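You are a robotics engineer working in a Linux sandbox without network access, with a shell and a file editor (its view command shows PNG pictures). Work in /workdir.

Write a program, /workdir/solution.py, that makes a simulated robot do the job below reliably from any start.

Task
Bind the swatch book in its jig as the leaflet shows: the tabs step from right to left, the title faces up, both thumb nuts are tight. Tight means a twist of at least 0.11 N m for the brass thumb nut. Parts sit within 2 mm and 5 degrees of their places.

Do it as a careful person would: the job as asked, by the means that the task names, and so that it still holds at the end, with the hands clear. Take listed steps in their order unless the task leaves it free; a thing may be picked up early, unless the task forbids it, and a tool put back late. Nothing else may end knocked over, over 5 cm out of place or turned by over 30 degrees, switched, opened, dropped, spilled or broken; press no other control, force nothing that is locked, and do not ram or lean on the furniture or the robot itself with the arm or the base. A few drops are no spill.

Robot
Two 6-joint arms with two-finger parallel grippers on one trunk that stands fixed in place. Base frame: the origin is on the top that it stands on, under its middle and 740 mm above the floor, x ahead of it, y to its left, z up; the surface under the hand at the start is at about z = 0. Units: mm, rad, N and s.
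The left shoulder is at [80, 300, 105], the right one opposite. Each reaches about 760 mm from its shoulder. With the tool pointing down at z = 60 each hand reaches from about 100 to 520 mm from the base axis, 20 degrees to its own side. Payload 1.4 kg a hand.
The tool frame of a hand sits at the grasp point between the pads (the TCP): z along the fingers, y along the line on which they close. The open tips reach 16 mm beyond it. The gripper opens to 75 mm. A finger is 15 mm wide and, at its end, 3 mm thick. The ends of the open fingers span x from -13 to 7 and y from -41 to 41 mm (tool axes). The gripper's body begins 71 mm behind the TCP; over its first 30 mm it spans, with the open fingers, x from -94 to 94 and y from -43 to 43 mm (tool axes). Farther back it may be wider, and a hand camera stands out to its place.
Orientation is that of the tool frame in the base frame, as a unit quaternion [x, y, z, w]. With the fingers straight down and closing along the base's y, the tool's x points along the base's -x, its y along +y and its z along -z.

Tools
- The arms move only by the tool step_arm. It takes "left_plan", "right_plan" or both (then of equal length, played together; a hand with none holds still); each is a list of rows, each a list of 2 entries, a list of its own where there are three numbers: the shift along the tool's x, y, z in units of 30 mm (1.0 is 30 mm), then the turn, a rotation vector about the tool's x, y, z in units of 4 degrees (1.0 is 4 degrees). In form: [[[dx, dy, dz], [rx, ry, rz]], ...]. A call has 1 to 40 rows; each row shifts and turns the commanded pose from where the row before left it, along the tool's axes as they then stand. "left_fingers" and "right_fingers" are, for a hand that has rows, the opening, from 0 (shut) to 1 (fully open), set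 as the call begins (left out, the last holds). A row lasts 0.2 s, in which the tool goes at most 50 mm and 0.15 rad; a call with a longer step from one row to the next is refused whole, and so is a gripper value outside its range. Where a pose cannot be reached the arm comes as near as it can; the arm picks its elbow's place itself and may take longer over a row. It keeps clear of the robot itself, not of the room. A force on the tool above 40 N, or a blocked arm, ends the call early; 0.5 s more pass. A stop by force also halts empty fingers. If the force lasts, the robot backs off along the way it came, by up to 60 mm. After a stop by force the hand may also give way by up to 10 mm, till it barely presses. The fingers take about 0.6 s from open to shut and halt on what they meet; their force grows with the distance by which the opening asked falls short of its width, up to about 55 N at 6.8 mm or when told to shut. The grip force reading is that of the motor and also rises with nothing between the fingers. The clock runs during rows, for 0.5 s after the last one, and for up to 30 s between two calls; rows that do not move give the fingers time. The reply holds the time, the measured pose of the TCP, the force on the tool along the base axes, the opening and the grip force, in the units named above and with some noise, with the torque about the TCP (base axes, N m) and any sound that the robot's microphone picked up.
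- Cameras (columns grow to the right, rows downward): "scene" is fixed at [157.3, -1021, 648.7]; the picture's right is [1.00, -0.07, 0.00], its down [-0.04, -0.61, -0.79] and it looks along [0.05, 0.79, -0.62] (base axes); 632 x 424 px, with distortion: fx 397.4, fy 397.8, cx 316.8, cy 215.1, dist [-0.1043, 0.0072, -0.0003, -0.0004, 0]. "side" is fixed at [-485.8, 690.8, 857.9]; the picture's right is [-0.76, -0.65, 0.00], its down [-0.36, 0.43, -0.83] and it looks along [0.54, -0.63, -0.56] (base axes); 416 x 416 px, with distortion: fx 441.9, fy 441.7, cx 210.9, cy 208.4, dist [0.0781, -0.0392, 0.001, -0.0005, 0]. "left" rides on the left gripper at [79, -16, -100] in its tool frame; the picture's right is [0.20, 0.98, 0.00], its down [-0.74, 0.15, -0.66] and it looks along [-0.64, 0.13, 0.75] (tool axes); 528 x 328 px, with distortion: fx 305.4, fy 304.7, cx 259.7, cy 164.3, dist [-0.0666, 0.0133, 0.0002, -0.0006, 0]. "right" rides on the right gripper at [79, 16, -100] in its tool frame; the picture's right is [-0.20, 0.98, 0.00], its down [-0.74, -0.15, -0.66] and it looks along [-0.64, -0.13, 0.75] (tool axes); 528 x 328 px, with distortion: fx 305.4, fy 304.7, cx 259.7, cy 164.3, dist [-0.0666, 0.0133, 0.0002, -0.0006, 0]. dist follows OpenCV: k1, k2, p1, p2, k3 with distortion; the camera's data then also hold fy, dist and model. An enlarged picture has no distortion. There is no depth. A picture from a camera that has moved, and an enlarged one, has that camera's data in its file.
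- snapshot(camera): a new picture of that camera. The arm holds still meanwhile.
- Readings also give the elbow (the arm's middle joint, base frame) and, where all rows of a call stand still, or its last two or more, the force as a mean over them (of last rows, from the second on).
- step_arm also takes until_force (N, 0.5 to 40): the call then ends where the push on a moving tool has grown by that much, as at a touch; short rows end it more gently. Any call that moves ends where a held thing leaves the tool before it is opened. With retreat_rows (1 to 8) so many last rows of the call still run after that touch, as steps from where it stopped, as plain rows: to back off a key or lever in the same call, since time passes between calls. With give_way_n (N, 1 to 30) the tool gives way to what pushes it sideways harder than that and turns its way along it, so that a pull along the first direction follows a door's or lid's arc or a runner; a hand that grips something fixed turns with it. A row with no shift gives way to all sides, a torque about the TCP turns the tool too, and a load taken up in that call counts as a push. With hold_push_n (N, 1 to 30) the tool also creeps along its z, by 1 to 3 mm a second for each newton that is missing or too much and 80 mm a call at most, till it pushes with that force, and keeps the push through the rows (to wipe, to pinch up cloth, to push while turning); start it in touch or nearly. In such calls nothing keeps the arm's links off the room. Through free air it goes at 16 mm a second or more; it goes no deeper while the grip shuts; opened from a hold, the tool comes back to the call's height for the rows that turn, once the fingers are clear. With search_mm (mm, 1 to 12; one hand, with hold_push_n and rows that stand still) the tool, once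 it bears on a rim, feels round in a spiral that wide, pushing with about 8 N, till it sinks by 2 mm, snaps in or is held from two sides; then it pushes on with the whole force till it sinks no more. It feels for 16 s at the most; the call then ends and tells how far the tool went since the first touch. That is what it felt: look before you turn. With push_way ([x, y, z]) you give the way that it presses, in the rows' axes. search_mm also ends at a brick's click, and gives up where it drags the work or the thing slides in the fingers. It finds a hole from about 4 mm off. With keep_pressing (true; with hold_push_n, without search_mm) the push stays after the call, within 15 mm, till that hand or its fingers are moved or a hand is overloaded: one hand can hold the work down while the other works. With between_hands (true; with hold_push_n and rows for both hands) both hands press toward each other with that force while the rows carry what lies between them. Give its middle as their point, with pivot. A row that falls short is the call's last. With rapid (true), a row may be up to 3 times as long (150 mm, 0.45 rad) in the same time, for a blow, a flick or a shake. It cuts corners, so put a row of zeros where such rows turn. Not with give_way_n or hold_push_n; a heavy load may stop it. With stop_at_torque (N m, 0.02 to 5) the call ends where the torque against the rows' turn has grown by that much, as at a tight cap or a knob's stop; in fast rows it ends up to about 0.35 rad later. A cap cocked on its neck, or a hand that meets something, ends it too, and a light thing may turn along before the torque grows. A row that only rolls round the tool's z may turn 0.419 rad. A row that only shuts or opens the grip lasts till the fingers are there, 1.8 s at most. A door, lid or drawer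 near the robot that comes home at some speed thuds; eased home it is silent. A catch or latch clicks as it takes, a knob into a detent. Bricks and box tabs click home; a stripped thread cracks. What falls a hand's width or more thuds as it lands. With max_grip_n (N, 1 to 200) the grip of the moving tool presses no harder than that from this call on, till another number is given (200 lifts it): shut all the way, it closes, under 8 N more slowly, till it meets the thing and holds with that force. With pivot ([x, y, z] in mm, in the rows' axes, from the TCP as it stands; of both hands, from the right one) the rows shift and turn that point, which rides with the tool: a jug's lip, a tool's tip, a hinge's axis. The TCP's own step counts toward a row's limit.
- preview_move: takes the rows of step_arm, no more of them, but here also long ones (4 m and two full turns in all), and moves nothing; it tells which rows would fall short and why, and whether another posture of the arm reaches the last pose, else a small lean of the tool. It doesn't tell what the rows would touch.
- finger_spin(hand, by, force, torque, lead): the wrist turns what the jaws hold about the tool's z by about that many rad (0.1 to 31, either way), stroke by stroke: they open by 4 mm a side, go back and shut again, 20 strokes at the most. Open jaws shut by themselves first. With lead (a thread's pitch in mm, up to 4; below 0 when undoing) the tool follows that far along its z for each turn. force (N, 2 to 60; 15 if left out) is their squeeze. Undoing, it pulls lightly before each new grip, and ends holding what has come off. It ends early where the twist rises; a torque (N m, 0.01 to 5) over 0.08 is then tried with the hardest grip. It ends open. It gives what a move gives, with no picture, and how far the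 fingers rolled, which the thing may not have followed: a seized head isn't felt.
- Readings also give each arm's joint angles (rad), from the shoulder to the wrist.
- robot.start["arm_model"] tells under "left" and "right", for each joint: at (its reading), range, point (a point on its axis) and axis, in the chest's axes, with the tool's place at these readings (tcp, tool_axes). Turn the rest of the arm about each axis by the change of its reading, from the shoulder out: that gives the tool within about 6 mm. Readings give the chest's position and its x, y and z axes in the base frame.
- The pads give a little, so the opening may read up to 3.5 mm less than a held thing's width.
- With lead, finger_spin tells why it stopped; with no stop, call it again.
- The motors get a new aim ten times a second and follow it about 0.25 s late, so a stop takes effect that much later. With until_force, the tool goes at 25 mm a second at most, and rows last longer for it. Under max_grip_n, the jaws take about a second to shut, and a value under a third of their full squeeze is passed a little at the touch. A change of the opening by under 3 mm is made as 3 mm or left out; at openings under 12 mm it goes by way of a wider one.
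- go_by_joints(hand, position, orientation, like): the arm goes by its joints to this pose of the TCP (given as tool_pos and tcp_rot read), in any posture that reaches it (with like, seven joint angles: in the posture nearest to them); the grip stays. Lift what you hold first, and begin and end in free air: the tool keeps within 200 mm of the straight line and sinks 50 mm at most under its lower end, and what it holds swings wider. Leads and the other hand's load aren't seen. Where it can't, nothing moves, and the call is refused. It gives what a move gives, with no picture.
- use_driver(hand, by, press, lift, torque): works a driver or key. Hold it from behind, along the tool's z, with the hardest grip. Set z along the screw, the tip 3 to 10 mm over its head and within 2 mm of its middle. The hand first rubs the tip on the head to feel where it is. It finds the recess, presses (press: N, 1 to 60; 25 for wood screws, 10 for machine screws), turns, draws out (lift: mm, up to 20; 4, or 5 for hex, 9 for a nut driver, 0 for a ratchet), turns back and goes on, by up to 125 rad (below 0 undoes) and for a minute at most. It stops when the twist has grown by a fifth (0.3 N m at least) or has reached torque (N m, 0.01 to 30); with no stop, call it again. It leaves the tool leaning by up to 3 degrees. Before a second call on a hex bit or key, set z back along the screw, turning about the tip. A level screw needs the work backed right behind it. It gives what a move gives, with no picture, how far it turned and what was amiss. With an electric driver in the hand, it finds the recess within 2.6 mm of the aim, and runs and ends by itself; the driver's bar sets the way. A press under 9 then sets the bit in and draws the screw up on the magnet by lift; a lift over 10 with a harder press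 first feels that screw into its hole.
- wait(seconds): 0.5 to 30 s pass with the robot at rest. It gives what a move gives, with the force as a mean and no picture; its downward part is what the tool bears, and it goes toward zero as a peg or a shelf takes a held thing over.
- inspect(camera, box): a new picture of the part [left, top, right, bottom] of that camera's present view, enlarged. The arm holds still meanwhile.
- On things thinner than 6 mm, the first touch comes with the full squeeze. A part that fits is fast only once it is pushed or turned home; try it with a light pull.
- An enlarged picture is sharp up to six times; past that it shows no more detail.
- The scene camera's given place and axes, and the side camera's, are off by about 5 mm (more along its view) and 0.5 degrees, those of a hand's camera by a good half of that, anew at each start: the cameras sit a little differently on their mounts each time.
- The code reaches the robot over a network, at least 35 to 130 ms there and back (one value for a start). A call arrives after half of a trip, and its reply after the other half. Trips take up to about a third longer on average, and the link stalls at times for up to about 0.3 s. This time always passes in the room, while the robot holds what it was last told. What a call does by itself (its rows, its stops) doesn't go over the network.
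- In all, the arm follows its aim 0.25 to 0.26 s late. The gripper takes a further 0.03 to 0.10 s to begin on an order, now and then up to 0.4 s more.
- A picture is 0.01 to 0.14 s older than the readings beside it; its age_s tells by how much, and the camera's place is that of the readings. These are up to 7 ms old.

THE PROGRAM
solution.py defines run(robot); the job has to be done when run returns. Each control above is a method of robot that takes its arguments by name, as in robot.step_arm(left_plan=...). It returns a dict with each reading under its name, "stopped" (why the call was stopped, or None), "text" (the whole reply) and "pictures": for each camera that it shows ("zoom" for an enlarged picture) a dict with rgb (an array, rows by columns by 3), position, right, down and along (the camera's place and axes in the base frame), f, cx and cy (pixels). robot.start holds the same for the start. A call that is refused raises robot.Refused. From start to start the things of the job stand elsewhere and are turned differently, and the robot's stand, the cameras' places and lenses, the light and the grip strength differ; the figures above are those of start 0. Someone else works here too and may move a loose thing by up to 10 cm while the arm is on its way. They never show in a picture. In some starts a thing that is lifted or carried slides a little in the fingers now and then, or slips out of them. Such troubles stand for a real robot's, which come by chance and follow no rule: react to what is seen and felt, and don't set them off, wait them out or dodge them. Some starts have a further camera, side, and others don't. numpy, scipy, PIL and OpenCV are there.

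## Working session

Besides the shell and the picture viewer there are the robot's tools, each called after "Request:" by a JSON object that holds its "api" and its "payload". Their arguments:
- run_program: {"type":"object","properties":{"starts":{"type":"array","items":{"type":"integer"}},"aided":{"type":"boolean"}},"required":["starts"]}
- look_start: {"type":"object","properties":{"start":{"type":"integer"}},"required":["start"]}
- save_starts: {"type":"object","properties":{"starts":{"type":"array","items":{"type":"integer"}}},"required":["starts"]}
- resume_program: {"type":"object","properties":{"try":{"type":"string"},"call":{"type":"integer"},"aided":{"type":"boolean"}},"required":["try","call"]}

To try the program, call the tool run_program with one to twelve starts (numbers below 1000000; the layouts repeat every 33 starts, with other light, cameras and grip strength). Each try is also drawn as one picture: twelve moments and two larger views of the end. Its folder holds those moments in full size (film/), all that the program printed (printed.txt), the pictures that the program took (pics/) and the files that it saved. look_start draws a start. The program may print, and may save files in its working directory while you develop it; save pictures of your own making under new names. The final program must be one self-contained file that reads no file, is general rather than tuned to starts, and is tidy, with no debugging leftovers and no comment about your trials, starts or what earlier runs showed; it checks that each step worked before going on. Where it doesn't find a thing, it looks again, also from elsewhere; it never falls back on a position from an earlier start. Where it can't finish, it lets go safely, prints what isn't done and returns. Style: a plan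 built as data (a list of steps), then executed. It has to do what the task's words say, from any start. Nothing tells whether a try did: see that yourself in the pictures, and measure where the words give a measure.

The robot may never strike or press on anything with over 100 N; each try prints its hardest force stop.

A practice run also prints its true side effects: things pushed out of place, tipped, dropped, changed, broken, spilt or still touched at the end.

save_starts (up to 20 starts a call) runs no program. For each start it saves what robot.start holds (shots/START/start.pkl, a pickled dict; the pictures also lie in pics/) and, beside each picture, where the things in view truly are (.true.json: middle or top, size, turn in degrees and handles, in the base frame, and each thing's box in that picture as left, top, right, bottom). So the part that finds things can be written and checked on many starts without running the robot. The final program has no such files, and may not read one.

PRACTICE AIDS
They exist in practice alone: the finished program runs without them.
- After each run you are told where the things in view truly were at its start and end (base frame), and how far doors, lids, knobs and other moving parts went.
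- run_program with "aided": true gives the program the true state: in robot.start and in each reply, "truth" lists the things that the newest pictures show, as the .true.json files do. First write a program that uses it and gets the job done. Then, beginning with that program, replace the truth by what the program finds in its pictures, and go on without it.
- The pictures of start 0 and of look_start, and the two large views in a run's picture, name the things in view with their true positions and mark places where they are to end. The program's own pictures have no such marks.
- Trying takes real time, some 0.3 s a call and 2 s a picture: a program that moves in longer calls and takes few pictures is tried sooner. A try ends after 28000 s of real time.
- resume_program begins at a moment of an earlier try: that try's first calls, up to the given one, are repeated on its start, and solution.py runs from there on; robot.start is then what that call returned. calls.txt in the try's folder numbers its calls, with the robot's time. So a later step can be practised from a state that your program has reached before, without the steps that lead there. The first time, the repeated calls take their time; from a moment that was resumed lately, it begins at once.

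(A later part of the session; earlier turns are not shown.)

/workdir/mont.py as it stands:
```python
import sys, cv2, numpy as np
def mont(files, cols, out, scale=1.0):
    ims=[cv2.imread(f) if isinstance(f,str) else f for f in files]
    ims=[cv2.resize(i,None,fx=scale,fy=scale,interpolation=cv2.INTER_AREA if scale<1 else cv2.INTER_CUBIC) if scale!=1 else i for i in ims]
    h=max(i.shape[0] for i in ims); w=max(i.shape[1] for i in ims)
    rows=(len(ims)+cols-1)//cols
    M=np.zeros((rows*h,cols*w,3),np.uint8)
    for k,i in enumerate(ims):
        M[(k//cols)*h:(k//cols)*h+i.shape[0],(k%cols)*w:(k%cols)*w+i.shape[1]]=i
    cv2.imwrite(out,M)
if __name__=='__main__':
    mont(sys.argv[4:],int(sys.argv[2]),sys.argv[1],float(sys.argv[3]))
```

```bash
cd /workdir && sed -n 1,260p src/p7.py
```

```text
# ---------------------------------------------------------------- handling the parts

THREAD_LENGTH = 4.5
HOVER = {'board': 3, 'washer': 5, 'nut': 8}
NUT_OPENING = 44
GRIP_HEIGHT = 4.0
PRESS = 5.0
TWIST = 0.16
MOST_TURNING = 75


class Binder(Workplace):
    """Brings the parts to the jig. While a part is in the hand, grip is the tool's pose in the part's frame."""

    def __init__(self, robot, parts):
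        super().__init__(robot, parts)
        self.arm = self.part = self.grip = None

    def look_at(self, part, place):
        return self.arm.zoom(place[:3, 3], 62) if part.round else self.arm.look()

    def find(self, part, route):
        """Go over a part with open fingers and see where exactly it lies."""
        arm = self.arm = route.arm
        self.engage(arm)
        arm.reset_command()
        self.map.loosen(part, (2, 2, 3, 0.001, 0.001, 0.01))
        hover = max(45, POST_TOP + 35 - part.place[2, 3]) if self.jig.covers(part.place[:3, 3], 20) else 45
        arm.travel(shift(z=hover) @ pick_pose(arm, part, route.grip), gap=part.size[1] + 18)
        view = arm.zoom(part.place[:3, 3], 90) if part.round else arm.look()
        expected = part.place
        self.sight_leaning(view, part, (expected @ part.middle)[:3, 3])
        if lean_of(inv(expected) @ part.place) > 0.3:
            raise Trouble(f'the {part.name} has tipped')
        if not self.track(view, part, 24, 0.75):
            part.lose(part.place)
            self.sight_part(arm.look(), part)
            raise Trouble(f'the {part.name} is not where it was')

    def pick(self, part, route):
        def over(height):
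            return shift(z=height) @ pick_pose(arm, part, route.grip)

        arm = self.arm
        for allowed in (1.5, 1.5, 1.5, 2, 2.5):
            arm.settle(over(10))
            if not self.track(self.look_at(part, part.place), part, 16, 0.7):
                raise Trouble(f'the {part.name} is not clear to see')
            if apart(arm.tool, over(10)) < allowed:
                break
        on_table = part.place[2, 3] < 3
        depth = -3.5 if part.kind == 'nut' else 2.5 if on_table else 1.8 if part.kind == 'board' else -1.0
        arm.sink(over(-depth), give=3)
        dbg('  down', (inv(over(0)) @ arm.tool)[:3, 3], arm.reply[arm.side + '_ft_force'], part.place[:3, 3])  # DEBUG
        if arm.tool[2, 3] > over(part.size[2])[2, 3]:
            arm.blocked.append(over(0))
            raise Trouble(f'the fingers do not get down beside the {part.name}')
        grip = route.grip @ shift(*(inv(over(0)) @ arm.tool)[:3, 3] * (1, 0, 1))
        arm.grip(0)
        dbg('  gap', arm.gap)  # DEBUG
        if abs(arm.gap - part.size[1] + 1.3) > 2.4:
            arm.grip(part.size[1] + 18)
            raise Trouble(f'the fingers missed the {part.name}')
        self.part, self.grip = part, grip
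        arm.rise(25)

    def draw_near(self, board):
        """Hook the far edge of a board and slide it nearer on its slats, where that can be done; tell if it was."""
        rake = plan_rake(self.arms, board, self.rests, self.parts)
        if rake is None:
            return False
        arm, path = rake
        dbg('rake', board.name, offset(board.place) * D6, gripstr(path[0]), len(path))  # DEBUG
        self.find(board, Route(arm, path[:7][-1], None))
        arm.grip(30)
        for height in (16, 10):
            arm.settle(shift(z=height) @ board.place @ path[0])
            if not self.track(arm.look(), board, 16, 0.7):
                raise Trouble(f'the {board.name} is not clear to see')
        tools = shift(z=-3) @ board.place @ path
        arm.sink(tools[0], give=3)
        arm.go(arm.solve(tools[1:]), free=False, speed=6)
        dbg('  raked', (arm.tool - tools[-1])[:3, 3], arm.reply[arm.side + '_ft_force']); arm.look()  # DEBUG
        arm.rise(30)
        board.lose(board.place @ path[-1] @ inv(path[1]))
        return True

    @property
    def held(self):
        """The pose in the room of the part in the hand."""
        return self.arm.tool @ inv(self.grip)

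    def check_hold(self):
        """See how the part sits in the fingers. Gives the view, with the part masked.

        Less of its outline is asked of a nut, whose far rim mirrors the table.
        """
        arm, part = self.arm, self.part
        least = 0.6 if part.kind == 'nut' else 0.8
        if arm.gap < part.size[1] - 5:
            raise Trouble(f'the {part.name} has left the fingers')
        view = self.look_at(part, self.held)
        expected, doubt = inv(self.grip @ arm.mount), variances(2, 0.5, 1.5, 0.02, 0.06, 0.02)
        fit = fit_outline(view, expected, part.outline, (1.5, 0.7, 0.5), doubt)
        if fit.share < least:
            rolls = {0.0, round(self.grip[2, 1] * np.sign(self.grip[1, 1]), 1)}
            starts = [expected @ nudge([x, 0, z, roll, tilt, 0])
                      for x in (-6, -3, 0, 3, 6) for z in (-2, 0, 2) for roll in rolls for tilt in (-0.15, 0, 0.15)]
            fit = max((fit_outline(view, expected, part.outline, (3, 1.5, 0.7), 9 * doubt, start) for start in starts),
                      key=lambda fit: merit(fit) - surprise(fit))
        dbg('  hold', fit.change * D6, '%.2f' % fit.share, fit.count, arm.gap)  # DEBUG
        if fit.share < 0.85 or np.abs(fit.change[:3]).max() > 2: pic('hold', view, [(fit.place, part.outline, G_)])  # DEBUG
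        if fit.share < least - 0.15:
            raise Trouble(f'the {part.name} does not show in the fingers')
        self.grip = inv(arm.mount @ fit.place)
        return self.without_part(view)

    def without_part(self, view):
        view.hide([carry(inv(self.grip @ self.arm.mount), solid) for solid in self.part.solids()], 0.8)
        return view

    def let_go(self):
        """Open the fingers and lift them off the part, which stays where it is."""
        arm, part = self.arm, self.part
        self.map.put(part, self.held, (3, 3, 3, 0.04, 0.04, 0.04))
        arm.grip(part.size[1] + 10)
        self.part = None
        arm.rise(30)

    def set_down(self, spot):
        arm, part = self.arm, self.part
        target = stance(arm, part, spot) @ self.grip
        arm.travel(shift(z=18) @ target)
        arm.sink(shift(z=-12) @ target)
        dbg('  set', (inv(target) @ arm.tool)[:3, 3], arm.reply[arm.side + '_ft_force'])  # DEBUG
        self.let_go()
        self.map.put(part, levelled(part.place, spot[2, 3]), (4, 4, 0.3, 0.003, 0.003, 0.04))

    def seat_pose(self, place, height):
        """The tool's pose that holds the part over a place, with its underside at that height."""
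        return stance(self.arm, self.part, levelled(place, height)) @ self.grip

    def misalignment(self, seat):  # DEBUG
        holes = np.zeros((1, 3)) if self.part.round else HOLES  # DEBUG
        return (carry(self.held, holes) - carry(self.posts.place @ seat, holes))[:, :2]  # DEBUG
    def miss(self, seat):
        """How far, at the most, a hole of the part in the hand is from the axis of its post."""
        holes = np.zeros((1, 3)) if self.part.round else HOLES
        return np.linalg.norm((carry(self.held, holes) - carry(self.posts.place @ seat, holes))[:, :2], axis=1).max()

    @property
    def depth(self):
        """How far the underside of the part in the hand is below the posts' ends."""
        return POST_TOP - self.held[2, 3]

    def see_top(self, reach):
        """See how the part sits in the fingers, and take the hand's bearings from the top of the stack."""
        view = self.check_hold()
        return self.track(self.without_part(self.arm.look()) if self.part.round else view, self.top, reach, 0.7)

    def see_post(self, post, seat):
        """Take the hand's bearings from an enlarged picture of a post and the stack around it."""
        arm = self.arm
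        view = self.without_part(arm.zoom(carry(self.posts.place, (*post[:2], (post[2] + seat[2, 3]) / 2)), 80))
        self.track(view, self.top, 3, 0.7)
        if self.track(view, self.posts, 3, 0.75):
            return True
        self.map.loosen(arm, [0] * 6 + [3, 3, 0])
        return self.track(view, self.posts, 12, 0.88)

    def lookout(self, book, seat, height, points, margin):
        """The handiest pose of the tool, that high over the posts, that shows points of the book so many mm clear of the hand."""
        arm = self.arm
        view = self.without_part(arm.masked(arm.first_picture))
        view.hidden[:20] = 255
        room = cv2.distanceTransform(np.pad(view.hidden == 0, 1).astype(np.uint8), cv2.DIST_L2, 5)[1:-1, 1:-1]
        steps = np.array([(x, y) for x in range(-48, 49, 8) for y in range(-100, 101, 4)])
        tools = self.seat_pose(book @ seat, POST_TOP + height) + np.zeros((len(steps), 4, 4))
        tools[:, :2, 3] += steps @ book[:2, :2].T
        cameras = tools @ arm.mount
        seen = (carry(book, points) - cameras[:, None, :3, 3]) @ cameras[:, :3, :3]
        clear = view.sample(view.project(seen), room) * seen[..., 2] / view.focal[0]
        costs = effort(arm, tools) + np.linalg.norm(steps, axis=1) / 15 + 25 * np.maximum(0, 1 - clear / margin).mean(1)
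        dbg('  lookout', steps[costs.argmin()], clear[costs.argmin()], costs.min())  # DEBUG
        if np.isinf(costs.min()):
            raise Trouble(f'the {arm.side} arm cannot hold the {self.part.name} over the posts')
        return tools[costs.argmin()]

    def approach(self, seat):
        """Bring the part to the book and find its posts from well above; with a board, once more from close beside them.

        Gives the line of sight from the posts to the camera.
        """
        arm = self.arm
        posts = [post for post in POSTS if abs(post[0] - seat[0, 3]) < self.part.size[0] / 2]
        whole = [(x, y, z) for x, y, top in posts for z in (top, seat[2, 3])]
        if self.part.round:
            whole += [(1.5 * seat[0, 3], y, seat[2, 3]) for y in (-8, 20)]
        arm.travel(self.lookout(self.jig.place, seat, 26, whole, 16), height=100)
        self.map.tie(self.top, self.jig, (1, 1, 0.1, 0.002, 0.002, 0.012))
        if not self.see_top(16):
            self.map.loosen(arm, [0.008] * 6 + [3, 3, 3])
            if not self.see_top(24):
                raise Trouble('the book is not clear to see')
        self.map.tie(self.posts, self.top, (0.6, 0.6, 0.1, 0.001, 0.001, 0.012))
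        if not self.part.round:
            arm.settle(self.lookout(self.posts.place, seat, 22, whole, 12))
            self.see_top(7)
        self.map.loosen(arm, [0] * 6 + [1, 1, 1])
        if not any([self.see_post(post, seat) for post in posts]):
            self.map.loosen(arm, [0.008] * 6 + [3, 3, 3])
            raise Trouble('the posts are not clear to see')
        near = max(posts, key=lambda post: post[0] * self.grip[0, 0])
        if not self.part.round:
            target = self.lookout(self.posts.place, seat, 5, [near], 7)
            arm.settle(target, via=[arm.overhead(target, arm.tool[2, 3])])
            self.track(self.without_part(arm.zoom(carry(self.posts.place, near), 62)), self.posts, 3, 0.75)
        return (arm.tool @ arm.mount)[:3, 3] - carry(self.posts.place, near)

    def align(self, seat):
        """Hold the part a little over the posts, in line with them."""
        for allowed in np.geomspace(0.6, 1.6, 16):
            self.arm.settle(self.seat_pose(self.posts.place @ seat, POST_TOP + HOVER[self.part.kind]))
            dbg('  settle', self.misalignment(seat).ravel(), self.held[2, 3], self.arm.friction * 100)  # DEBUG
            if self.miss(seat) < allowed + 0.2:
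                self.see_over_posts()
                dbg('  seen', self.misalignment(seat).ravel(), self.held[2, 3])  # DEBUG
                if self.miss(seat) < allowed:
                    return
        raise Trouble(f'the {self.part.name} does not come in line with the posts')

    def see_over_posts(self):
        """See where the part is while it is over its posts. A board hides the book then, so only its hold is seen."""
        if self.part.round:
            self.see_top(7)
        else:
            self.check_hold()

    def locate(self, part):
        """Make sure that the jig and a part are on the map."""
        if part.place is None and part.missed_at is not None:
            self.search(part)
        if part.place is None or self.jig.place is None:
            self.survey()
        if part.place is None or self.jig.place is None:
            raise Trouble(f'the {part.name if part.place is None else "jig"} is not to be seen')
        if part.kind == 'washer' and self.rests:
            part.slat = yaw_of(min(self.rests, key=lambda rest: apart(rest.place, part.place)).place) + np.pi / 2

    def is_on_posts(self, part, seat):
        miss = inv(self.jig.place @ seat) @ part.place
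        is_square = lean_of(miss) < 6 * DEG and (part.round or abs(yaw_of(miss)) < 5 * DEG)
        return is_square and apart(miss, np.eye(4)) < 6 and miss[2, 3] < 8

    def bring(self, part, seat):
        """Get a part into a hand that can take it to its seat, by way of the table where that is needed.

        A nut that leans is first left on the table, where it falls upright. The hand stays empty if the part turns
        out to be on the posts already.
        """
```

```bash
cd /workdir && sed -n 260,510p src/p7.py; cat src/p8.py
```

```text
        """
        for _ in range(6):
            self.locate(part)
            present = self.part and Hold(self.arm, self.grip, 0.0)
            route = plan_route(self.arms, part, self.jig.place @ seat, *self.free_spots(part), present)
            is_awkward = route is None or not is_level(route.grip)
            if is_awkward and not present and not part.round and self.draw_near(part):
                continue
            if route is None:
                if not present:
                    part.lose(part.place)
                raise Trouble(f'no arm can bring the {part.name} to the jig')
            dbg('route', part.name, offset(part.place) * D6, route.arm.side, gripstr(route.grip), None if route.spot is None else offset(route.spot)[[0, 1, 5]] * D6[[0, 1, 5]], 't', route.arm.reply['time_s'])  # DEBUG
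            if not present:
                self.find(part, route)
                if self.is_on_posts(part, seat):
                    return
                self.pick(part, route)
                if part.leans:
                    self.put_back()
                    continue
            if route.spot is None:
                return
            self.check_hold()
            self.set_down(route.spot)
        raise Trouble(f'the {part.name} cannot be brought to the jig')

    def has_entered(self, seat, lean):
        """Whether the posts are in the holes of the part in the hand. A nut that is close enough centres itself."""
        self.see_over_posts()
        dbg('  on posts', self.misalignment(seat).ravel(), self.held[2, 3], lean_of(self.held) / DEG, self.arm.reply[self.arm.side + '_ft_force'])  # DEBUG
        if self.part.kind == 'nut':
            return self.miss(seat) < (2.3 if self.depth > 2.5 else 1.5)
        if self.part.kind == 'washer':
            return shows_post(self.look_at(self.part, self.held), inv(self.grip @ self.arm.mount))
        return self.depth > 4.5 and lean_of(self.held) < lean

    def has_caught(self):
        """Whether the hand holds a nut that would take the book along if it were lifted; a short, light pull tells."""
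        arm, before = self.arm, self.arm.q
        if not (self.part.kind == 'nut' and abs(self.depth) < 5 and self.jig.covers(self.held[:3, 3])):
            return False
        depth = self.depth
        arm.rise(7, speed=4)
        lift = depth - self.depth
        self.map.loosen(arm, [0.006] * 6 + [2, 2, 3])
        self.see_top(7)
        dbg('  pulled', depth, lift, self.depth, arm.reply[arm.side + '_ft_force'])  # DEBUG
        caught = depth - self.depth < max(lift / 2, 2)
        if caught:
            arm.go([before], speed=4, free=False)
        return caught

    def set_on_posts(self, seat):
        """Get the part in the hand over the posts' ends.

        The height at which the ends hold a board up tells by how much the camera misjudged their distance.
        """
        arm, sight = self.arm, None
        for count, bias in enumerate((0, 0, 0, 1.3, -1.3)):
            if sight is None:
                sight = self.approach(seat)
            aim = seat @ shift(x=0 if self.part.round else bias)
            self.align(aim)
            arm.sink(self.seat_pose(self.posts.place @ aim, POST_TOP - 7))
            if self.has_entered(seat, (3 + count) * DEG) or self.has_caught():
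                return
            misjudged = carry(self.held, HOLES)[:, 2].max() - POST_TOP
            if count == 0 and not self.part.round and 1 < abs(misjudged) < 7:
                arm.errors[6:] -= misjudged * sight / sight[2]
                dbg('  misjudged', misjudged, sight)  # DEBUG
            else:
                sight = None
            arm.rise(14, speed=6)
        raise Trouble(f'the {self.part.name} does not go on the posts')

    def check_seated(self, part, seat):
        """Make sure that a part which the fingers have left lies on its seat."""
        part.loose = False
        for reach in (7, 16):
            self.map.put(part, self.jig.place @ seat, (1.5, 1.5, 1, 0.01, 0.01, 0.015))
            view = self.look_at(part, part.place)
            if self.track(view, part, reach, 0.75 if part.round else 0.6):
                dbg('  seated', offset(inv(self.jig.place @ seat) @ part.place) * D6)  # DEBUG
                return
            self.arm.rise(20)
            self.map.loosen(self.arm, [0.004] * 6 + [2, 2, 2])
        part.lose(part.place)
        self.sight_leaning(view, part, (part.missed_at @ part.middle)[:3, 3])
        raise Trouble(f'the {part.name} does not show on the posts')

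    def thread(self, part, seat):
        """Bring a board or a washer down over the posts and leave it on the stack."""
        self.bring(part, seat)
        if self.part:
            self.set_on_posts(seat)
            tips = min(0, carry(self.grip, [(6, 0, FINGER_END), (-7, 0, FINGER_END)])[:, 2].min())
            height = seat[2, 3] - tips + 2
            self.arm.sink(shift(z=height - self.held[2, 3]) @ self.arm.tool, give=8)
            dbg('  rel', self.misalignment(seat).ravel(), self.held[2, 3] - height, self.arm.reply[self.arm.side + '_ft_force'])  # DEBUG
            if self.held[2, 3] > height + min(7, 0.3 * (POST_TOP - height)):
                raise Trouble(f'the {part.name} sticks on the posts')
            self.let_go()
        self.check_seated(part, seat)
        if part.kind == 'board':
            self.top.outline = stacked(part.outline, seat)

    def find_nut(self, nut):
        """Place a nut on its post as the hand sees it now, which varies a little with the wrist's turn."""
        for step in (2.5, 5):
            view = self.arm.zoom(nut.place[:3, 3], 62)
            expected, doubt = inv(view.camera) @ nut.place, variances(3, 3, 0.5, 0.02, 0.02, 0.01)
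            fit = max((fit_outline(view, expected, nut.outline, (step, 1.5, 0.8), doubt, expected @ start)
                       for start in around(step)), key=merit)
            dbg('  nut', fit.change * D6, '%.2f' % fit.share, fit.count); pic('nut', view, [(fit.place, nut.outline, G_)])  # DEBUG
            if fit.share > 0.7:
                nut.place = levelled(view.camera @ fit.place)
                return
        raise Trouble(f'the {nut.name} does not show on its post')

    def start_thread(self, nut, seat):
        """Set a nut on the start of its post's thread."""
        self.bring(nut, seat)
        if self.part:
            self.set_on_posts(seat)
            self.let_go()
        self.check_seated(nut, shift(z=THREAD_LENGTH) @ seat)

    def orbit(self, nut, first, last, step=0.12, drift=(0, 0), height=GRIP_HEIGHT):
        """Joint readings that swing the fingers about a nut from one angle to another, while its axis seems to drift by so much."""
        tools = [shift(*np.multiply(share, drift)) @ astride(self.arm, nut, height, first + share * (last - first))
                 for share in np.linspace(0, 1, int(abs(last - first) / step) + 2)[1:]]
        return self.arm.solve(np.array(tools))

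    def wind_back(self, nut, sweep):
        """Swing the open fingers back to the start of a stroke, and leave every joint taut the way it will turn."""
        arm = self.arm
        for allowed in (1.8, 1.8, 2, 2.5, 3):
            path = self.orbit(nut, -yaw_of(inv(stance(arm, nut, nut.place)) @ arm.tool), sweep.first)
            way = np.where(self.orbit(nut, sweep.first, sweep.last)[-1] < path[-1] - 0.002, -1, 1)
            arm.go([*path[:-1], *[path[-1] - 0.012 * way] * 2, path[-1]], speed=8)
            self.find_nut(nut)
            miss = (arm.tool - astride(arm, nut, GRIP_HEIGHT, sweep.first))[:3, 3]
            dbg('  line', miss, 'z', nut.place[2, 3], 'at', nut.place[:2, 3], 'tilt', arm.tool[:2, 2] / DEG, 'sag', arm.sag * 100, 'fr', arm.friction * 100)  # DEBUG
            if np.linalg.norm(miss * (1, 1, 0.6)) < allowed:
                return
        raise Trouble(f'the fingers do not come in line with the {nut.name}')

    def rehearse(self, nut, sweep):
        """Make a stroke with open fingers, and tell how far the nut seems to drift on the way."""
        self.wind_back(nut, sweep)
        near = nut.place
        self.arm.follow(self.orbit(nut, sweep.first, sweep.last))
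        self.find_nut(nut)
        far, nut.place = nut.place, near
        dbg('  drift', (far - near)[:3, 3], (self.arm.tool - astride(self.arm, nut, GRIP_HEIGHT, sweep.last))[:3, 3])  # DEBUG
        return (far - near)[:2, 3]

    def stroke(self, nut, sweep, drift, gently):
        """Grip a nut and turn it, pressing down a little, till the stroke ends or the twist rises; tell if it rose."""
        arm = self.arm
        arm.grip(0)
        try:
            if abs(arm.gap - nut.size[1] + 1.3) > 2.4:
                raise Trouble(f'the fingers missed the {nut.name}')
            path = self.orbit(nut, sweep.first, sweep.last, 0.04 if gently else 0.12, drift, GRIP_HEIGHT - PRESS)
            arm.follow(path, stop_at_torque=TWIST)
        except Stopped:
            if arm.gap < nut.size[1] - 5:
                raise
            return True
        finally:
            dbg('  stroke', gently, (arm.tool - astride(arm, nut, GRIP_HEIGHT, 0))[:3, 3] - np.r_[drift, 0], 'q6', arm.q[5], 'tilt', arm.tool[:2, 2] / DEG, None if arm.command is None else (arm.command - arm.q) * 100, arm.reply[arm.side + '_ft_force'], arm.reply[arm.side + '_wrist_torque'], 't', arm.reply['time_s'])  # DEBUG
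            arm.grip(NUT_OPENING)
            arm.reset_command()
        return False

    def tighten(self, nut, sweep):
        """Run a nut down stroke by stroke, till it resists, and resists a second, gentle try as well."""
        drift, resisted = self.rehearse(nut, sweep), False
        for _ in range(int(MOST_TURNING / (sweep.last - sweep.first))):
            self.wind_back(nut, sweep)
            before, resisted = resisted, self.stroke(nut, sweep, drift, gently=resisted)
            if before and resisted:
                return
        raise Trouble(f'the {nut.name} does not come tight')

    def check_nut(self, nut, seat, sweep):
        """From above, make sure that the book lies in the jig and a nut is on its post."""
        arm = self.arm = sweep.arm
        self.engage(arm)
        arm.travel(astride(arm, nut, 30, np.clip(0, sweep.first, sweep.last)), gap=NUT_OPENING)
        self.map.loosen(arm, [0.004] * 6 + [2, 2, 2])
        if not self.track(arm.look(), self.top, 16, 0.6):
            raise Trouble('the book does not show in its jig')
        self.check_seated(nut, levelled(seat, nut.place[2, 3]))

    def screw(self, nut, seat):
        """Screw a nut on its post and tighten it."""
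        if nut.loose:
            self.start_thread(nut, seat)
        sweep = plan_sweep(self.arms, nut)
        self.check_nut(nut, seat, sweep)
        dbg('sweep', sweep.arm.side, *sweep[1:]); checkpoint(self, 'set')  # DEBUG
        self.tighten(nut, sweep)
        self.check_nut(nut, seat, sweep)
        dbg('  nut height', nut.place[2, 3])  # DEBUG
        if nut.place[2, 3] > seat[2, 3] + 0.65 * THREAD_LENGTH:
            raise Trouble(f'the {nut.name} sticks above its washer')

    def recover(self):
        """After trouble, take note of a part that has left the hand, lift the hand clear and swing it away from the mast."""
        arm, part = self.arm, self.part
        if part and arm.gap < part.size[1] - 5:
            part.lose(self.held)
            self.part = None
        if self.part and self.has_caught():
            self.let_go()
        if arm and not arm.parked:
            try:
                arm.rise(max(0, POST_TOP + 45 - arm.tool[2, 3]), speed=8)
            finally:
                arm.go([arm.overhead(arm.tool, POST_TOP + 45) * (0.85, 1, 1, 1, 1, 1)], free=False)

    def put_back(self):
        """Lay the part in the hand on the handiest free spot of the table, or a board where it came from."""
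        part = self.part
        spots, costs = self.free_spots(part)
        if not part.round and lean_of(part.place) < DEG and part.place[2, 3] < SLAT_TOP + 2:
            spots, costs = np.r_[spots, [part.place]], np.r_[costs, 3]
        costs = costs + effort(self.arm, stance(self.arm, part, spots) @ self.grip)
        if not np.isfinite(costs).any():
            raise Trouble(f'there is no room for the {part.name}')
        self.set_down(spots[costs.argmin()])

    def calibrate(self):
        """Find where each hand's camera truly sits; where the fingertips don't stand out, try again elsewhere."""
        for arm in self.arms:
            found = arm.find_mount(View(arm.first_picture, arm))
            for posture in LOOKOUTS[arm.side][2::2]:
                if not found:
                    self.engage(arm)
                    self.raise_arm(arm, posture, gap=60)
                    found = arm.find_mount(View(self.robot.snapshot(camera=arm.side)['pictures'][arm.side], arm))
            dbg('mount', found, offset(inv(arm.given_mount) @ arm.mount) * D6)  # DEBUG

# ---------------------------------------------------------------- the plan

Step = namedtuple('Step', 'part action seat')
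ATTEMPTS = 10
COLOURS = ['black', 'purple', 'blue', 'teal', 'green', 'yellow', 'orange', 'red', 'white']


def make_plan():
    """The leaflet's steps: each part, what is done with it, and its seat in the jig's frame."""
    tabs = [(4 - k) * TAB_PITCH for k in range(len(COLOURS))]
    boards = [Thing(f'{colour} board', 'board', BOARD, board_outline(tab), tab) for colour, tab in zip(COLOURS, tabs)]
    boards.append(Thing('front cover', 'board', BOARD, board_outline(None)))
    top = layer(len(boards))[2, 3]
    plan = [Step(board, Binder.thread, layer(k)) for k, board in enumerate(boards)]
    for kind, size, outline, action, z in (('washer', WASHER, washer_outline, Binder.thread, top),
                                           ('nut', NUT, nut_outline, Binder.screw, top + WASHER[2])):
        plan += [Step(Thing(f'{which} {kind}', kind, size, outline), action, shift(*post[:2], z))
                 for which, post in zip(('first', 'second'), POSTS)]
    return plan


def carry_out(binder, step):
    """Do a step, with fresh attempts after trouble; tell if it is done."""
    for attempt in range(ATTEMPTS):
        try:
            if attempt:
                binder.recover()
            if attempt % 2 == 0 and binder.part:
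                binder.put_back()
            checkpoint(binder, step.part.name)  # DEBUG
            step.action(binder, step.part, step.seat)
            return True
        except (Trouble, binder.robot.Refused) as trouble:
            print(f'{step.part.name}, attempt {attempt + 1}: {trouble}')
            dbg('TROUBLE', step.part.name, attempt, trouble)  # DEBUG
            binder.robot.snapshot(camera='scene'); checkpoint(binder, 'trouble')  # DEBUG
    return False


def tolerate(binder, action, *arguments):
    """Do something whose failure is not to end the program."""
    try:
        action(binder, *arguments)
    except (Trouble, binder.robot.Refused) as trouble:
        print(f'{action.__name__}: {trouble}')


def withdraw(binder):
    """Empty the hand and take both arms clear of the work."""
    tolerate(binder, Binder.recover)
    if binder.part:
        tolerate(binder, Binder.put_back)
    for arm in binder.arms:
        tolerate(binder, Binder.park, arm)


def execute(binder, plan):
    """Work through the steps in their order, as far as they succeed."""
    left = list(plan)
    while left and carry_out(binder, left[0]):
        left.pop(0)
    withdraw(binder)
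    print('Not done: ' + ', '.join(step.part.name for step in left) if left else 'The book is bound.')


def run(robot):
    robot = Counted(robot); pickle.dump(robot.start, open('start.pkl', 'wb'))  # DEBUG
    plan = make_plan()
    binder = Binder(robot, [step.part for step in plan])
    tolerate(binder, Binder.calibrate)
    execute(binder, plan)
```

```bash
cd /workdir && ls runs/058_start162/ | head -20; ls runs/059_start156/ | head -50; cat src/e33.py; cat tn3.py; cat src/dbg.py; cat fin.py mk.sh
```

```text
calls.txt
ck_620.pkl
ck_645.pkl
ck_647.pkl
ck_652.pkl
ck_661.pkl
ck_678.pkl
ck_680.pkl
ck_685.pkl
ck_694.pkl
ck_710.pkl
ck_712.pkl
ck_717.pkl
ck_726.pkl
ck_743.pkl
ck_745.pkl
ck_750.pkl
ck_760.pkl
ck_776.pkl
ck_778.pkl
calls.txt
ck_628.pkl
ck_691.pkl
ck_693.pkl
ck_697.pkl
ck_699.pkl
ck_703.pkl
ck_705.pkl
ck_709.pkl
ck_711.pkl
ck_715.pkl
ck_717.pkl
ck_721.pkl
ck_723.pkl
ck_727.pkl
ck_729.pkl
ck_735.pkl
ck_737.pkl
ck_741.pkl
ck_743.pkl
ck_794.pkl
d000_leaning.jpg
d001_leaning.jpg
d002_firstnut.jpg
d003_firstnut.jpg
d004_firstnut.jpg
d005_firstnut.jpg
d006_firstnut.jpg
d007_firstnut.jpg
d008_topofthestack.jpg
d009_topofthestack.jpg
d010_posts.jpg
d011_topofthestack.jpg
d012_topofthestack.jpg
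d013_topofthestack.jpg
d014_firstnut.jpg
d015_firstnut.jpg
d016_leaning.jpg
d017_leaning.jpg
d018_leaning.jpg
d019_leaning.jpg
d020_leaning.jpg
d021_leaning.jpg
d022_leaning.jpg
d023_leaning.jpg
d024_firstnut.jpg
d025_firstnut.jpg
d026_leaning.jpg
d027_leaning.jpg
d028_firstnut.jpg
def run(robot):
    now=robot.start; plan=make_plan()
    if abs(now['time_s']-1122.3)<2:
        W=restore(robot,plan,'057_start162',620); offs=[[0,-2.7],[-2.7,0]]
    else:
        W=restore(robot,plan,'055_start156',590); offs=[[-2.9,0.5]]; W.robot.n=628
        for a in W.arms: a.read(now); a.command=None; a.parked=a.side=='left'
        W.arm=W.arms[0]; W.map.put(W.parts[13],max(W.parts[12:],key=lambda p:p.place[1,3]).place,(5,5,1,.01,.01,.01)); W.parts[12].lose(W.jig.place@plan[12].seat)
    def bad(seat):
        if not offs: return Binder.set_on_posts(W,seat)
        o=offs.pop(0); dbg('OFFSET',o); W.approach(seat); aim=seat@shift(*o); W.align(aim)
        W.arm.sink(W.seat_pose(W.posts.place@aim,POST_TOP-7)); dbg('ENTERED',W.has_entered(seat,1))
    W.set_on_posts=bad
    execute(W,plan[12:13])
import sys,json,cv2,numpy as np,time
sys.path[:0]=['/tmp','/workdir']
import sol2; from sol2 import *
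np.set_printoptions(precision=2,suppress=True,linewidth=200)
class A: q=None; mount=np.eye(4)
class M:
    def put(s,t,p,_): t.place=p
for r,ns,p in (('057_start162',(670,672,684,687,697),(280,-172,56)),('054_start156',(677,680,682),(282,10,56)),('054_start156',(691,695),(283,0,52)),('054_start162',(648,650,668,674,684,697,708,762),(280,-177,52))):
  for n in ns:
    f=f'runs/{r}/pics/{n}_zoom'; j=json.load(open(f+'.json')); j['rgb']=cv2.imread(f+'.png')[...,::-1]; cam=camera_of(j); a=A(); a.tool_at=lambda q:cam; v=View(j,a)
    got=[]
    def mx(*a,**k):
        r=max(*a,**k)
        if isinstance(r,Fit): got.append(r)
        return r
    sol2.max=mx; t=time.time()
    W=A(); W.map=M(); nut=Thing('n','nut',NUT,nut_outline); Workplace.sight_leaning(W,v,nut,p)
    print(r,n,nut.place is not None,[g.count for g in got],(cam@got[-1].place@nut.middle)[:3,2:].T.ravel(),'%.1f'%(time.time()-t))
import pickle, time
np.set_printoptions(precision=2,suppress=True,linewidth=200)
D6=np.array([1,1,1,1/DEG,1/DEG,1/DEG])
G_,R_=(0,255,0),(0,0,255)
LOG=open('log.txt','w'); NPIC=[0]
def dbg(*a):
    print(NPIC[0],*[round(float(x),2) if isinstance(x,(float,np.floating)) else x for x in a],file=LOG); LOG.flush()
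def pic(name,view,items,s=1.5,keep=None):
    if keep: pickle.dump(dict(png=cv2.imencode('.png',np.dstack([view.image.astype(np.uint8),view.hidden]))[1],focal=view.focal,centre=view.centre,lens=view.lens,expected=keep[0],fit=tuple(keep[1]),name=name),open('k%03d.pkl'%NPIC[0],'wb'))
    im=cv2.resize(view.image[...,::-1].astype(np.uint8),None,fx=s,fy=s,interpolation=cv2.INTER_CUBIC)
    for place,outline,c in items:
        uv=view.project(carry(place,outline(inv(place)[:3,3])[:,:3]))
        for u in uv[view.shows(uv)]: cv2.circle(im,tuple(np.round(((u+.5)*s-.5)*16).astype(int)),14,c,-1,cv2.LINE_AA,4)
    cv2.imwrite('d%03d_%s.jpg'%(NPIC[0],name.replace(' ','')),im); NPIC[0]+=1
def gripstr(g):
    return 'x%.0f yaw%.0f tilt%.0f roll%.0f'%(carry(g,(0,0,16))[0],yaw_of(g)/DEG,-np.arcsin(g[2,0])/DEG,np.arcsin(g[2,1])/DEG)
class Counted:
    def __init__(s,robot,n=0): s._r=robot; s.n=n; s.start=robot.start; s.Refused=robot.Refused
    def __getattr__(s,k):
        f=getattr(s._r,k)
        def call(**a):
            s.n+=1; return f(**a)
        return call
AF='blocked errors sag friction way command mount parked q gap reply'.split()
def checkpoint(W,tag):
    st=dict(arms=[{k:getattr(a,k) for k in AF} for a in W.arms],things=[(t.place,t.loose,t.missed_at) for t in W.things],spread=W.map.spread,
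            top=W.top.place,post=W.posts.place,rests=[(t.size,t.place) for t in W.rests],w={k:getattr(W,k) for k in 'bare extent surveys grip'.split()},arm=W.arms.index(W.arm) if W.arm else None,part=W.things.index(W.part) if W.part else None,n=W.robot.n,tag=tag)
    for a in st['arms']: a['reply']={k:v for k,v in a['reply'].items() if k!='pictures'}
    pickle.dump(st,open('ck_%d.pkl'%W.robot.n,'wb')); dbg('CK',tag,'call',W.robot.n,'t',max(a.reply['time_s'] for a in W.arms))
def restore(robot,plan,folder,n):
    st=pickle.load(open('/workdir/runs/%s/ck_%d.pkl'%(folder,n),'rb'))
    robot=Counted(robot,n); robot.start=pickle.load(open('/workdir/runs/%s/start.pkl'%folder,'rb')); pickle.dump(robot.start,open('start.pkl','wb'))
    W=Binder(robot,[s.part for s in plan])
    for a,d in zip(W.arms,st['arms']): a.__dict__.update(d)
    for t,p in zip(W.things,st['things']): t.place,t.loose,t.missed_at=(*p,None)[:3]
    W.map.spread=st['spread']; W.__dict__.update(st['w']); W.map.last_seen_from={a:a.q for a in W.arms}
    W.arm=None if st['arm'] is None else W.arms[st['arm']]; W.part=None if st['part'] is None else W.things[st['part']]
    k=sum(not t.loose for t in W.parts[:10]); W.posts.place=st.get('post'); W.top.place=st.get('top')
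    if k: W.top.outline=stacked(W.parts[k-1].outline,layer(k-1))
    W.map.spread=np.pad(W.map.spread,(0,120-len(W.map.spread)))
    for size,place in st.get('rests',[]): W.rests.append(Thing('rest','fixture',size)); W.rests[-1].place=place
    if not W.rests and W.jig.place is not None: W.outline_rests()
    return W
import ast,re,builtins,collections
s=''.join(open('/workdir/src/p%d.py'%k).read() for k in range(1,9))
s=''.join(l for l in s.splitlines(True) if '# DEBUG' not in l)
s=re.sub(r'\n+(# -{20,})',r'\n\n\n\1',s).rstrip()+'\n'
s=s.replace("import Rotation\n\n\n#","import Rotation\n\n#")
open('/workdir/solution.py','w').write(s)
t=ast.parse(s)
loads=collections.Counter(); stores=set()
for n in ast.walk(t):
    if isinstance(n,ast.Name): (loads.update([n.id]) if isinstance(n.ctx,ast.Load) else stores.add(n.id))
    elif isinstance(n,ast.Attribute): (loads.update(['.'+n.attr]) if isinstance(n.ctx,ast.Load) else stores.add('.'+n.attr))
    elif isinstance(n,ast.arg): stores.add(n.arg)
    elif isinstance(n,ast.alias): stores.add(n.asname or n.name)
    elif isinstance(n,ast.ExceptHandler) and n.name: stores.add(n.name)
defs={n.name for n in ast.walk(t) if isinstance(n,(ast.FunctionDef,ast.ClassDef))}
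print('undefined',[n for n in loads if n[0]!='.' and n not in stores|defs and not hasattr(builtins,n)])
print('unused',[n for n in stores if not loads[n]],[n for n in defs if not loads[n] and not loads['.'+n]])
for f in ast.walk(t):
    if isinstance(f,ast.FunctionDef):
        L={n.id for n in ast.walk(f) if isinstance(n,ast.Name) and isinstance(n.ctx,ast.Load)}
        S={n.id for n in ast.walk(f) if isinstance(n,ast.Name) and isinstance(n.ctx,ast.Store)}|{a.arg for a in f.args.args}
        if S-L-{'_','self'}: print(f.name,S-L-{'_','self'})
print(len(s.splitlines()),'lines; longest',max(map(len,s.splitlines())),sum(len(l)>130 for l in s.splitlines()), re.findall(r'dbg|pickle|open\(|checkpoint|\bpic\(|\n{4,}',s))
cd /workdir/src; cat p1.py p2.py p3.py p4.py p5.py p6.py p7.py p8.py dbg.py $1 > ../solution.py; python3 -m py_compile ../solution.py
```

```bash
cd /workdir && cat src/p2.py
```

```text
# ---------------------------------------------------------------- shapes

BOARD = np.array([150.0, 44.0, 3.0])
HOLES = np.array([[-40.0, 10.0, 0.0], [40.0, 10.0, 0.0]])
HOLE_RADIUS = 3.25
TAB_WIDTH, TAB_DEPTH, TAB_PITCH = 16.0, 12.0, 16.75
WASHER = np.array([22.0, 22.0, 4.0])
NUT = np.array([20.0, 20.0, 12.0])
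KNURL = (2.4, 10.8)
POSTS = np.array([[-40.0, 16.0, 51.5], [40.0, 16.0, 51.5]])
POST_TOP = POSTS[0, 2]
BACK_COVER_TOP = 10.5
SLAT_TOP = 12.0
FINGER_END = 16.0


def layer(count):
    """The seat, in the jig's frame, of a board that has so many others between it and the back cover."""
    return shift(0, POSTS[0, 1] - HOLES[0, 1], BACK_COVER_TOP + count * BOARD[2])


def line(start, end, count, trim=0.06):
    """Points on an edge, each with the edge's direction there."""
    start, end = np.array(start, float), np.array(end, float)
    along = np.linspace(trim, 1 - trim, count)[:, None]
    return np.c_[start + along * (end - start), np.tile(unit(end - start), (count, 1))]


def arc(centre, radius, count, middle=0.0, span=2 * np.pi):
    angle = middle + span * ((np.arange(count) + 0.5) / count - 0.5)
    cos, sin, zero = np.cos(angle), np.sin(angle), np.zeros(count)
    return np.c_[np.array(centre, float) + radius * np.c_[cos, sin, zero], -sin, cos, zero]


def rim(low, high, eye, step):
    """The outline of a flat box: the top edge of each side, or its bottom edge where the eye sees that side."""
    corners = np.array([(low[0], low[1]), (high[0], low[1]), (high[0], high[1]), (low[0], high[1])], float)
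    edges = []
    for start, end in zip(corners, np.roll(corners, -1, 0)):
        way = end - start
        z = low[2] if (eye[:2] - start) @ (way[1], -way[0]) > 0 else high[2]
        length = np.linalg.norm(way)
        edges.append(line((*start, z), (*end, z), max(2, int(length / step)), 2.5 / length))
    return np.vstack(edges)


def tab_box(tab):
    return (tab - TAB_WIDTH / 2, -BOARD[1] / 2 - TAB_DEPTH, 0), (tab + TAB_WIDTH / 2, -BOARD[1] / 2, BOARD[2])


def plain_outline(eye):
    """What all boards have in common."""
    return np.vstack([rim(BOARD * (-0.5, -0.5, 0), BOARD * (0.5, 0.5, 1), eye, 4)]
                     + [arc(hole + (0, 0, BOARD[2]), HOLE_RADIUS, 16) for hole in HOLES])


def board_outline(tab):
    """A board with its tab at that x, or with None the front cover and its title."""
    def outline(eye):
        if tab is None:
            body = rim(BOARD * (-0.5, -0.5, 0), BOARD * (0.5, 0.5, 1), eye, 4)
            body = body[(body[:, 1] > -21.9) | (np.abs(body[:, 0]) > 58)]
            mark = rim((-55.4, -20.85, BOARD[2]), (55.4, -2.6, BOARD[2]), eye, 3)
        else:
            body = plain_outline(eye)
            body = body[(body[:, 1] > -21.9) | (np.abs(body[:, 0] - tab) > TAB_WIDTH / 2 + 1.5)]
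            mark = rim(*tab_box(tab), eye, 3)
            mark = mark[mark[:, 1] < -22.1]
        return np.vstack([body, mark])
    return outline


def washer_outline(eye):
    return np.vstack([arc((0, 0, WASHER[2]), 11.13, 40), arc((0, 0, WASHER[2]), 2.9, 20)])


def nut_outline(eye):
    """The nut's silhouette, anticlockwise through the middle of its knurl."""
    facing = np.arctan2(eye[1], eye[0])
    flank = 10.05 * unit(np.cross((0, 0, 1), eye))
    low, high = np.outer(KNURL, (0, 0, 1))
    return np.vstack([arc(low, 9.72, 36, facing, 2.8), line(low + flank, high + flank, 6, 0.15),
                      arc(high, 9.72, 36, facing + np.pi, 2.8), line(high - flank, low - flank, 6, 0.15)])


def posts_outline(eye, low=45.0):
    """The silhouettes of the posts from that height up."""
    edges = []
    for foot in POSTS * (1, 1, 0):
        away = foot - eye
        flank = 2.5 * unit(np.cross((0, 0, 1), away))
        edges += [arc(foot + (0, 0, 49.6), 2.5, 16, np.arctan2(away[1], away[0]), 3)]
        edges += [line(foot + side + (0, 0, low), foot + side + (0, 0, 49.4), int(19.5 - low / 4)) for side in (flank, -flank)]
    return np.vstack(edges)


def back_cover_outline(eye):
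    return np.vstack([rim((-75, -28, 8), (75, 28, BACK_COVER_TOP), eye, 4), posts_outline(eye, 12)])


def jig_outline(eye):
    """The jig's base and corner blocks, and the posts."""
    edges = [rim((-95, -45, 8), (95, 45, 8), eye, 5), posts_outline(eye, 12)]
    for end in (-1, 1):
        block = rim((75.5, -24, 10.6), (87.6, 24, 10.6), eye, 3)
        edges.append(block[block[:, 0] > 75.6] * (end, 1, 1, end, 1, 1))
        block = rim((40, 28.5, 10.6), (70, 40.5, 10.6), eye, 3)
        edges += [block[block[:, 1] > 28.6] * (end, side, 1, end, side, 1) for side in (-1, 1)]
    edges = np.vstack(edges)
    return edges[edges[:, 2] < 49]


def stacked(outline, seat):
    """What shows of a board on the stack, in the jig's frame: its top edges, but for those behind the posts."""
    def top_edges(eye):
        eye = eye - seat[:3, 3]
        edges = outline(eye)
        edges[:, 2] = BOARD[2]
        for hole in HOLES[:, :2]:
            spokes = edges[:, :2] - hole
            edges = edges[(np.linalg.norm(spokes, axis=1) > 4) | (spokes @ unit(eye[:2] - hole) > -1)]
        return edges + np.r_[seat[:3, 3], 0, 0, 0]
    return top_edges


def finger_outline(gap):
    """The ends of both fingers in the tool's frame."""
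    one = np.vstack([line((5.83, 2.97, 14), (5.97, 5.69, -2), 12, 0), line((2, 0, 16.26), (-5, 0, 16.26), 6, 0),
                     line((-8.02, 0, 14), (-26.69, 0, -10), 12, 0), line((5.78, 1.4, 16), (5.78, 2.2, 16), 4, 0)])
    one[:, 1] += gap / 2
    return lambda eye: np.vstack([one, one * (1, -1, 1, 1, -1, 1)])


def finger_solids(gap):
    """Convex pieces, in the tool's frame, that cover the fingers and the gripper's body."""
    end = np.array([(6, 0, 16.3), (6, 3, 16), (-7, 0, 16.3), (-7, 3, 16), (6, 0, -3), (6, 6, -3), (-21, 0, -3)], float)
    root = np.array([(6, 0, -3), (6, 6, -3), (-21, 0, -3), (-62, 0, -55), (6, 0, -62), (6, 24, -60), (6, 21, -49),
                     (-62, 14, -62)], float)
    pieces = [(piece + (0, gap / 2, 0)) * (1, side, 1) for piece in (end, root) for side in (-1, 1)]
    return pieces + [box_corners((-90, -45, -75), (8, 45, -68))]


# ---------------------------------------------------------------- pictures and edge fitting

Fit = namedtuple('Fit', 'place change prior spread share count')


def variances(*sigmas):
    return np.diag(np.square(sigmas))


def camera_of(picture):
    return pose(Rotation.from_matrix(np.c_[picture['right'], picture['down'], picture['along']]).as_matrix(), picture['position'])


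class View:
    """One picture with its lens, and a mask of what the hand hides in it."""

    def __init__(self, picture, arm):
        self.arm, self.q = arm, arm.q
        self.image = np.asarray(picture['rgb'], np.float32)
        self.size = np.array(self.image.shape[1::-1])
        self.focal = np.array([picture['f'], picture.get('fy', picture['f'])], float)
        self.centre = np.array([picture['cx'], picture['cy']], float)
        self.lens = np.array(picture.get('dist', np.zeros(5)), float)
        self.hidden = np.zeros(self.image.shape[:2], np.uint8)
        self.hues = 40 * np.log((self.image + 25) / (np.roll(self.image, 1, 2) + 25))
        self.yellowness = 0.7 * (self.hues[..., 0] - self.hues[..., 2])

    @property
    def camera(self):
        return self.arm.tool_at(self.q) @ self.arm.mount

    def project(self, points):
        depth = np.maximum(points[..., 2], 1.0)
        x, y = points[..., 0] / depth, points[..., 1] / depth
        square = x * x + y * y
        k1, k2, p1, p2, k3 = self.lens
        bounded = np.minimum(square, 1.5)
        gain = 1 + bounded * (k1 + bounded * (k2 + bounded * k3))
        return self.centre + self.focal * np.stack([x * gain + 2 * p1 * x * y + p2 * (bounded + 2 * np.minimum(x * x, 1.5)),
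                                                    y * gain + 2 * p2 * x * y + p1 * (bounded + 2 * np.minimum(y * y, 1.5))], -1)

    def ground(self, pixels, z):
        """The points at that height of the room that the pixels show."""
        lens = np.array([[self.focal[0], 0, self.centre[0]], [0, self.focal[1], self.centre[1]], [0, 0, 1]])
        flat = cv2.undistortPoints(np.reshape(pixels, (-1, 1, 2)).astype(float), lens, self.lens)[:, 0]
        camera = self.camera
        rays = np.c_[flat, np.ones(len(flat))] @ camera[:3, :3].T
        return camera[:3, 3] + rays * (z - camera[2, 3]) / np.minimum(rays[:, 2:], -0.05)

    def pixels(self, points):
        """Where points of the room show."""
        return self.project(carry(inv(self.camera), points))

    def sample(self, pixels, image=None):
        pixels = np.atleast_3d(pixels.T).T.astype(np.float32)
        return cv2.remap(self.image if image is None else image, pixels[..., 0], pixels[..., 1], cv2.INTER_LINEAR,
                         borderMode=cv2.BORDER_REPLICATE)

    def shows(self, pixels):
        inside = ((pixels > 2) & (pixels < self.size - 3)).all(-1)
        return inside & (self.sample(pixels, self.hidden).reshape(inside.shape) == 0)

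    def hide(self, solids, margin=1.2):
        """Mask convex solids, given by their corners in the camera's frame, with a margin in mm."""
        for corners in solids:
            hull = cv2.convexHull(np.round(np.clip(self.project(corners), -8000, 8000)).astype(np.int32))
            width = 2 + margin * self.focal[0] / max(corners[:, 2].mean(), 100)
            cv2.fillConvexPoly(self.hidden, hull, 255)
            cv2.polylines(self.hidden, [hull], True, 255, int(2 * width))

    def edges_across(self, image, pixels, normals, reach):
        """Along each normal, where the colour steps and how strongly. In an image of one channel, only falls count."""
        steps = np.arange(-np.ceil(reach) - 3, np.ceil(reach) + 3.01, 0.5)
        track = pixels[:, None] + steps[None, :, None] * normals[:, None]
        aside = np.c_[-normals[:, 1], normals[:, 0]][:, None]
        profile = sum(self.sample(track + k * aside, image) for k in (-1, 0, 1)) / 3
        taps = np.arange(-4, 5)
        kernel = taps * np.exp(-taps ** 2 / 4.0)
        slope = cv2.filter2D(profile, -1, (2 * kernel / (kernel @ taps)).astype(np.float32)[None])
        slope = np.linalg.norm(slope, axis=2) if slope.ndim == 3 else -slope
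        before, here, after = slope[:, 5:-7], slope[:, 6:-6], slope[:, 7:-5]
        peak = (here > before) & (here >= after) & (here > 2.5)
        where = steps[6:-6] + 0.25 * (before - after) / np.minimum(before - 2 * here + after, -1e-6)
        return np.where(peak, where, 1e3), np.where(peak, here, 0)


def fit_outline(view, expected, outline, reaches, doubt, start=None):
    """Move a thing's pose in the camera's frame till its outline lies on the edges that a view shows.

    reaches: how far, in mm, the edges are sought in each round. doubt: the covariance of the expected pose, along
    and about the thing's axes. The result has the new pose, its covariance, and the share and count of the
    outline's visible points that found their edge.
    """
    place, prior = expected if start is None else start, np.linalg.inv(doubt)
    image = {nut_outline: view.yellowness, posts_outline: view.hues}.get(outline, view.image)
    for reach in reaches:
        edges = outline(inv(place)[:3, 3])
        edges = edges[view.shows(view.project(carry(place, edges[:, :3])))]
        if len(edges) < 6:
            return Fit(expected, np.zeros(6), doubt, doubt, 0.0, 0)
        model = edges[:, :3]
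        points = carry(place, model)
        pixels = view.project(points)
        way = unit(view.project(points + 0.1 * edges[:, 3:] @ place[:3, :3].T) - pixels)
        normals = np.c_[-way[:, 1], way[:, 0]]
        scale = view.focal[0] / max(np.median(points[:, 2]), 50)
        wide = max(1.5, reach * scale)
        where, strengths = view.edges_across(image, pixels, normals, wide)
        for _ in range(3):
            points = carry(place, model)
            miss = where - ((view.project(points) - pixels) * normals).sum(1)[:, None]
            best = np.arange(len(miss)), np.argmax(np.minimum(strengths, 15) * np.exp(-2 * (miss / wide) ** 2), 1)
            miss = miss[best]
            weight = np.maximum(0, 1 - (miss / wide) ** 2) ** 2 * np.minimum(strengths[best] / 8, 1)
            weight /= 0.6 ** 2 + (0.2 * scale) ** 2 + (0.1 * wide) ** 2
            slope = normals * view.focal / points[:, 2:]
            slope = np.c_[slope, -(slope * points[:, :2]).sum(1) / points[:, 2]] @ place[:3, :3]
            jacobian = np.c_[slope, np.cross(model, slope)]
            weight_sum = prior + jacobian.T @ (jacobian * weight[:, None])
            pull = jacobian.T @ (weight * np.clip(miss, -wide, wide)) - prior @ offset(inv(expected) @ place)
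            place = place @ nudge(np.linalg.solve(weight_sum, pull))
    found = int((np.abs(miss) < max(0.7, 0.3 * scale)).sum())
    return Fit(place, offset(inv(expected) @ place), doubt, np.linalg.inv(weight_sum), found / len(miss), found)
```

```bash
cd /workdir && python3 mont.py v/m.png 3 0.55 runs/059_start156/d016*.jpg runs/059_start156/d017*.jpg runs/059_start156/d018*.jpg runs/059_start156/d019*.jpg runs/059_start156/d023*.jpg runs/059_start156/d027*.jpg runs/058_start162/d000*.jpg runs/058_start162/d001*.jpg runs/058_start162/d006*.jpg
```

```text
(no output)
```

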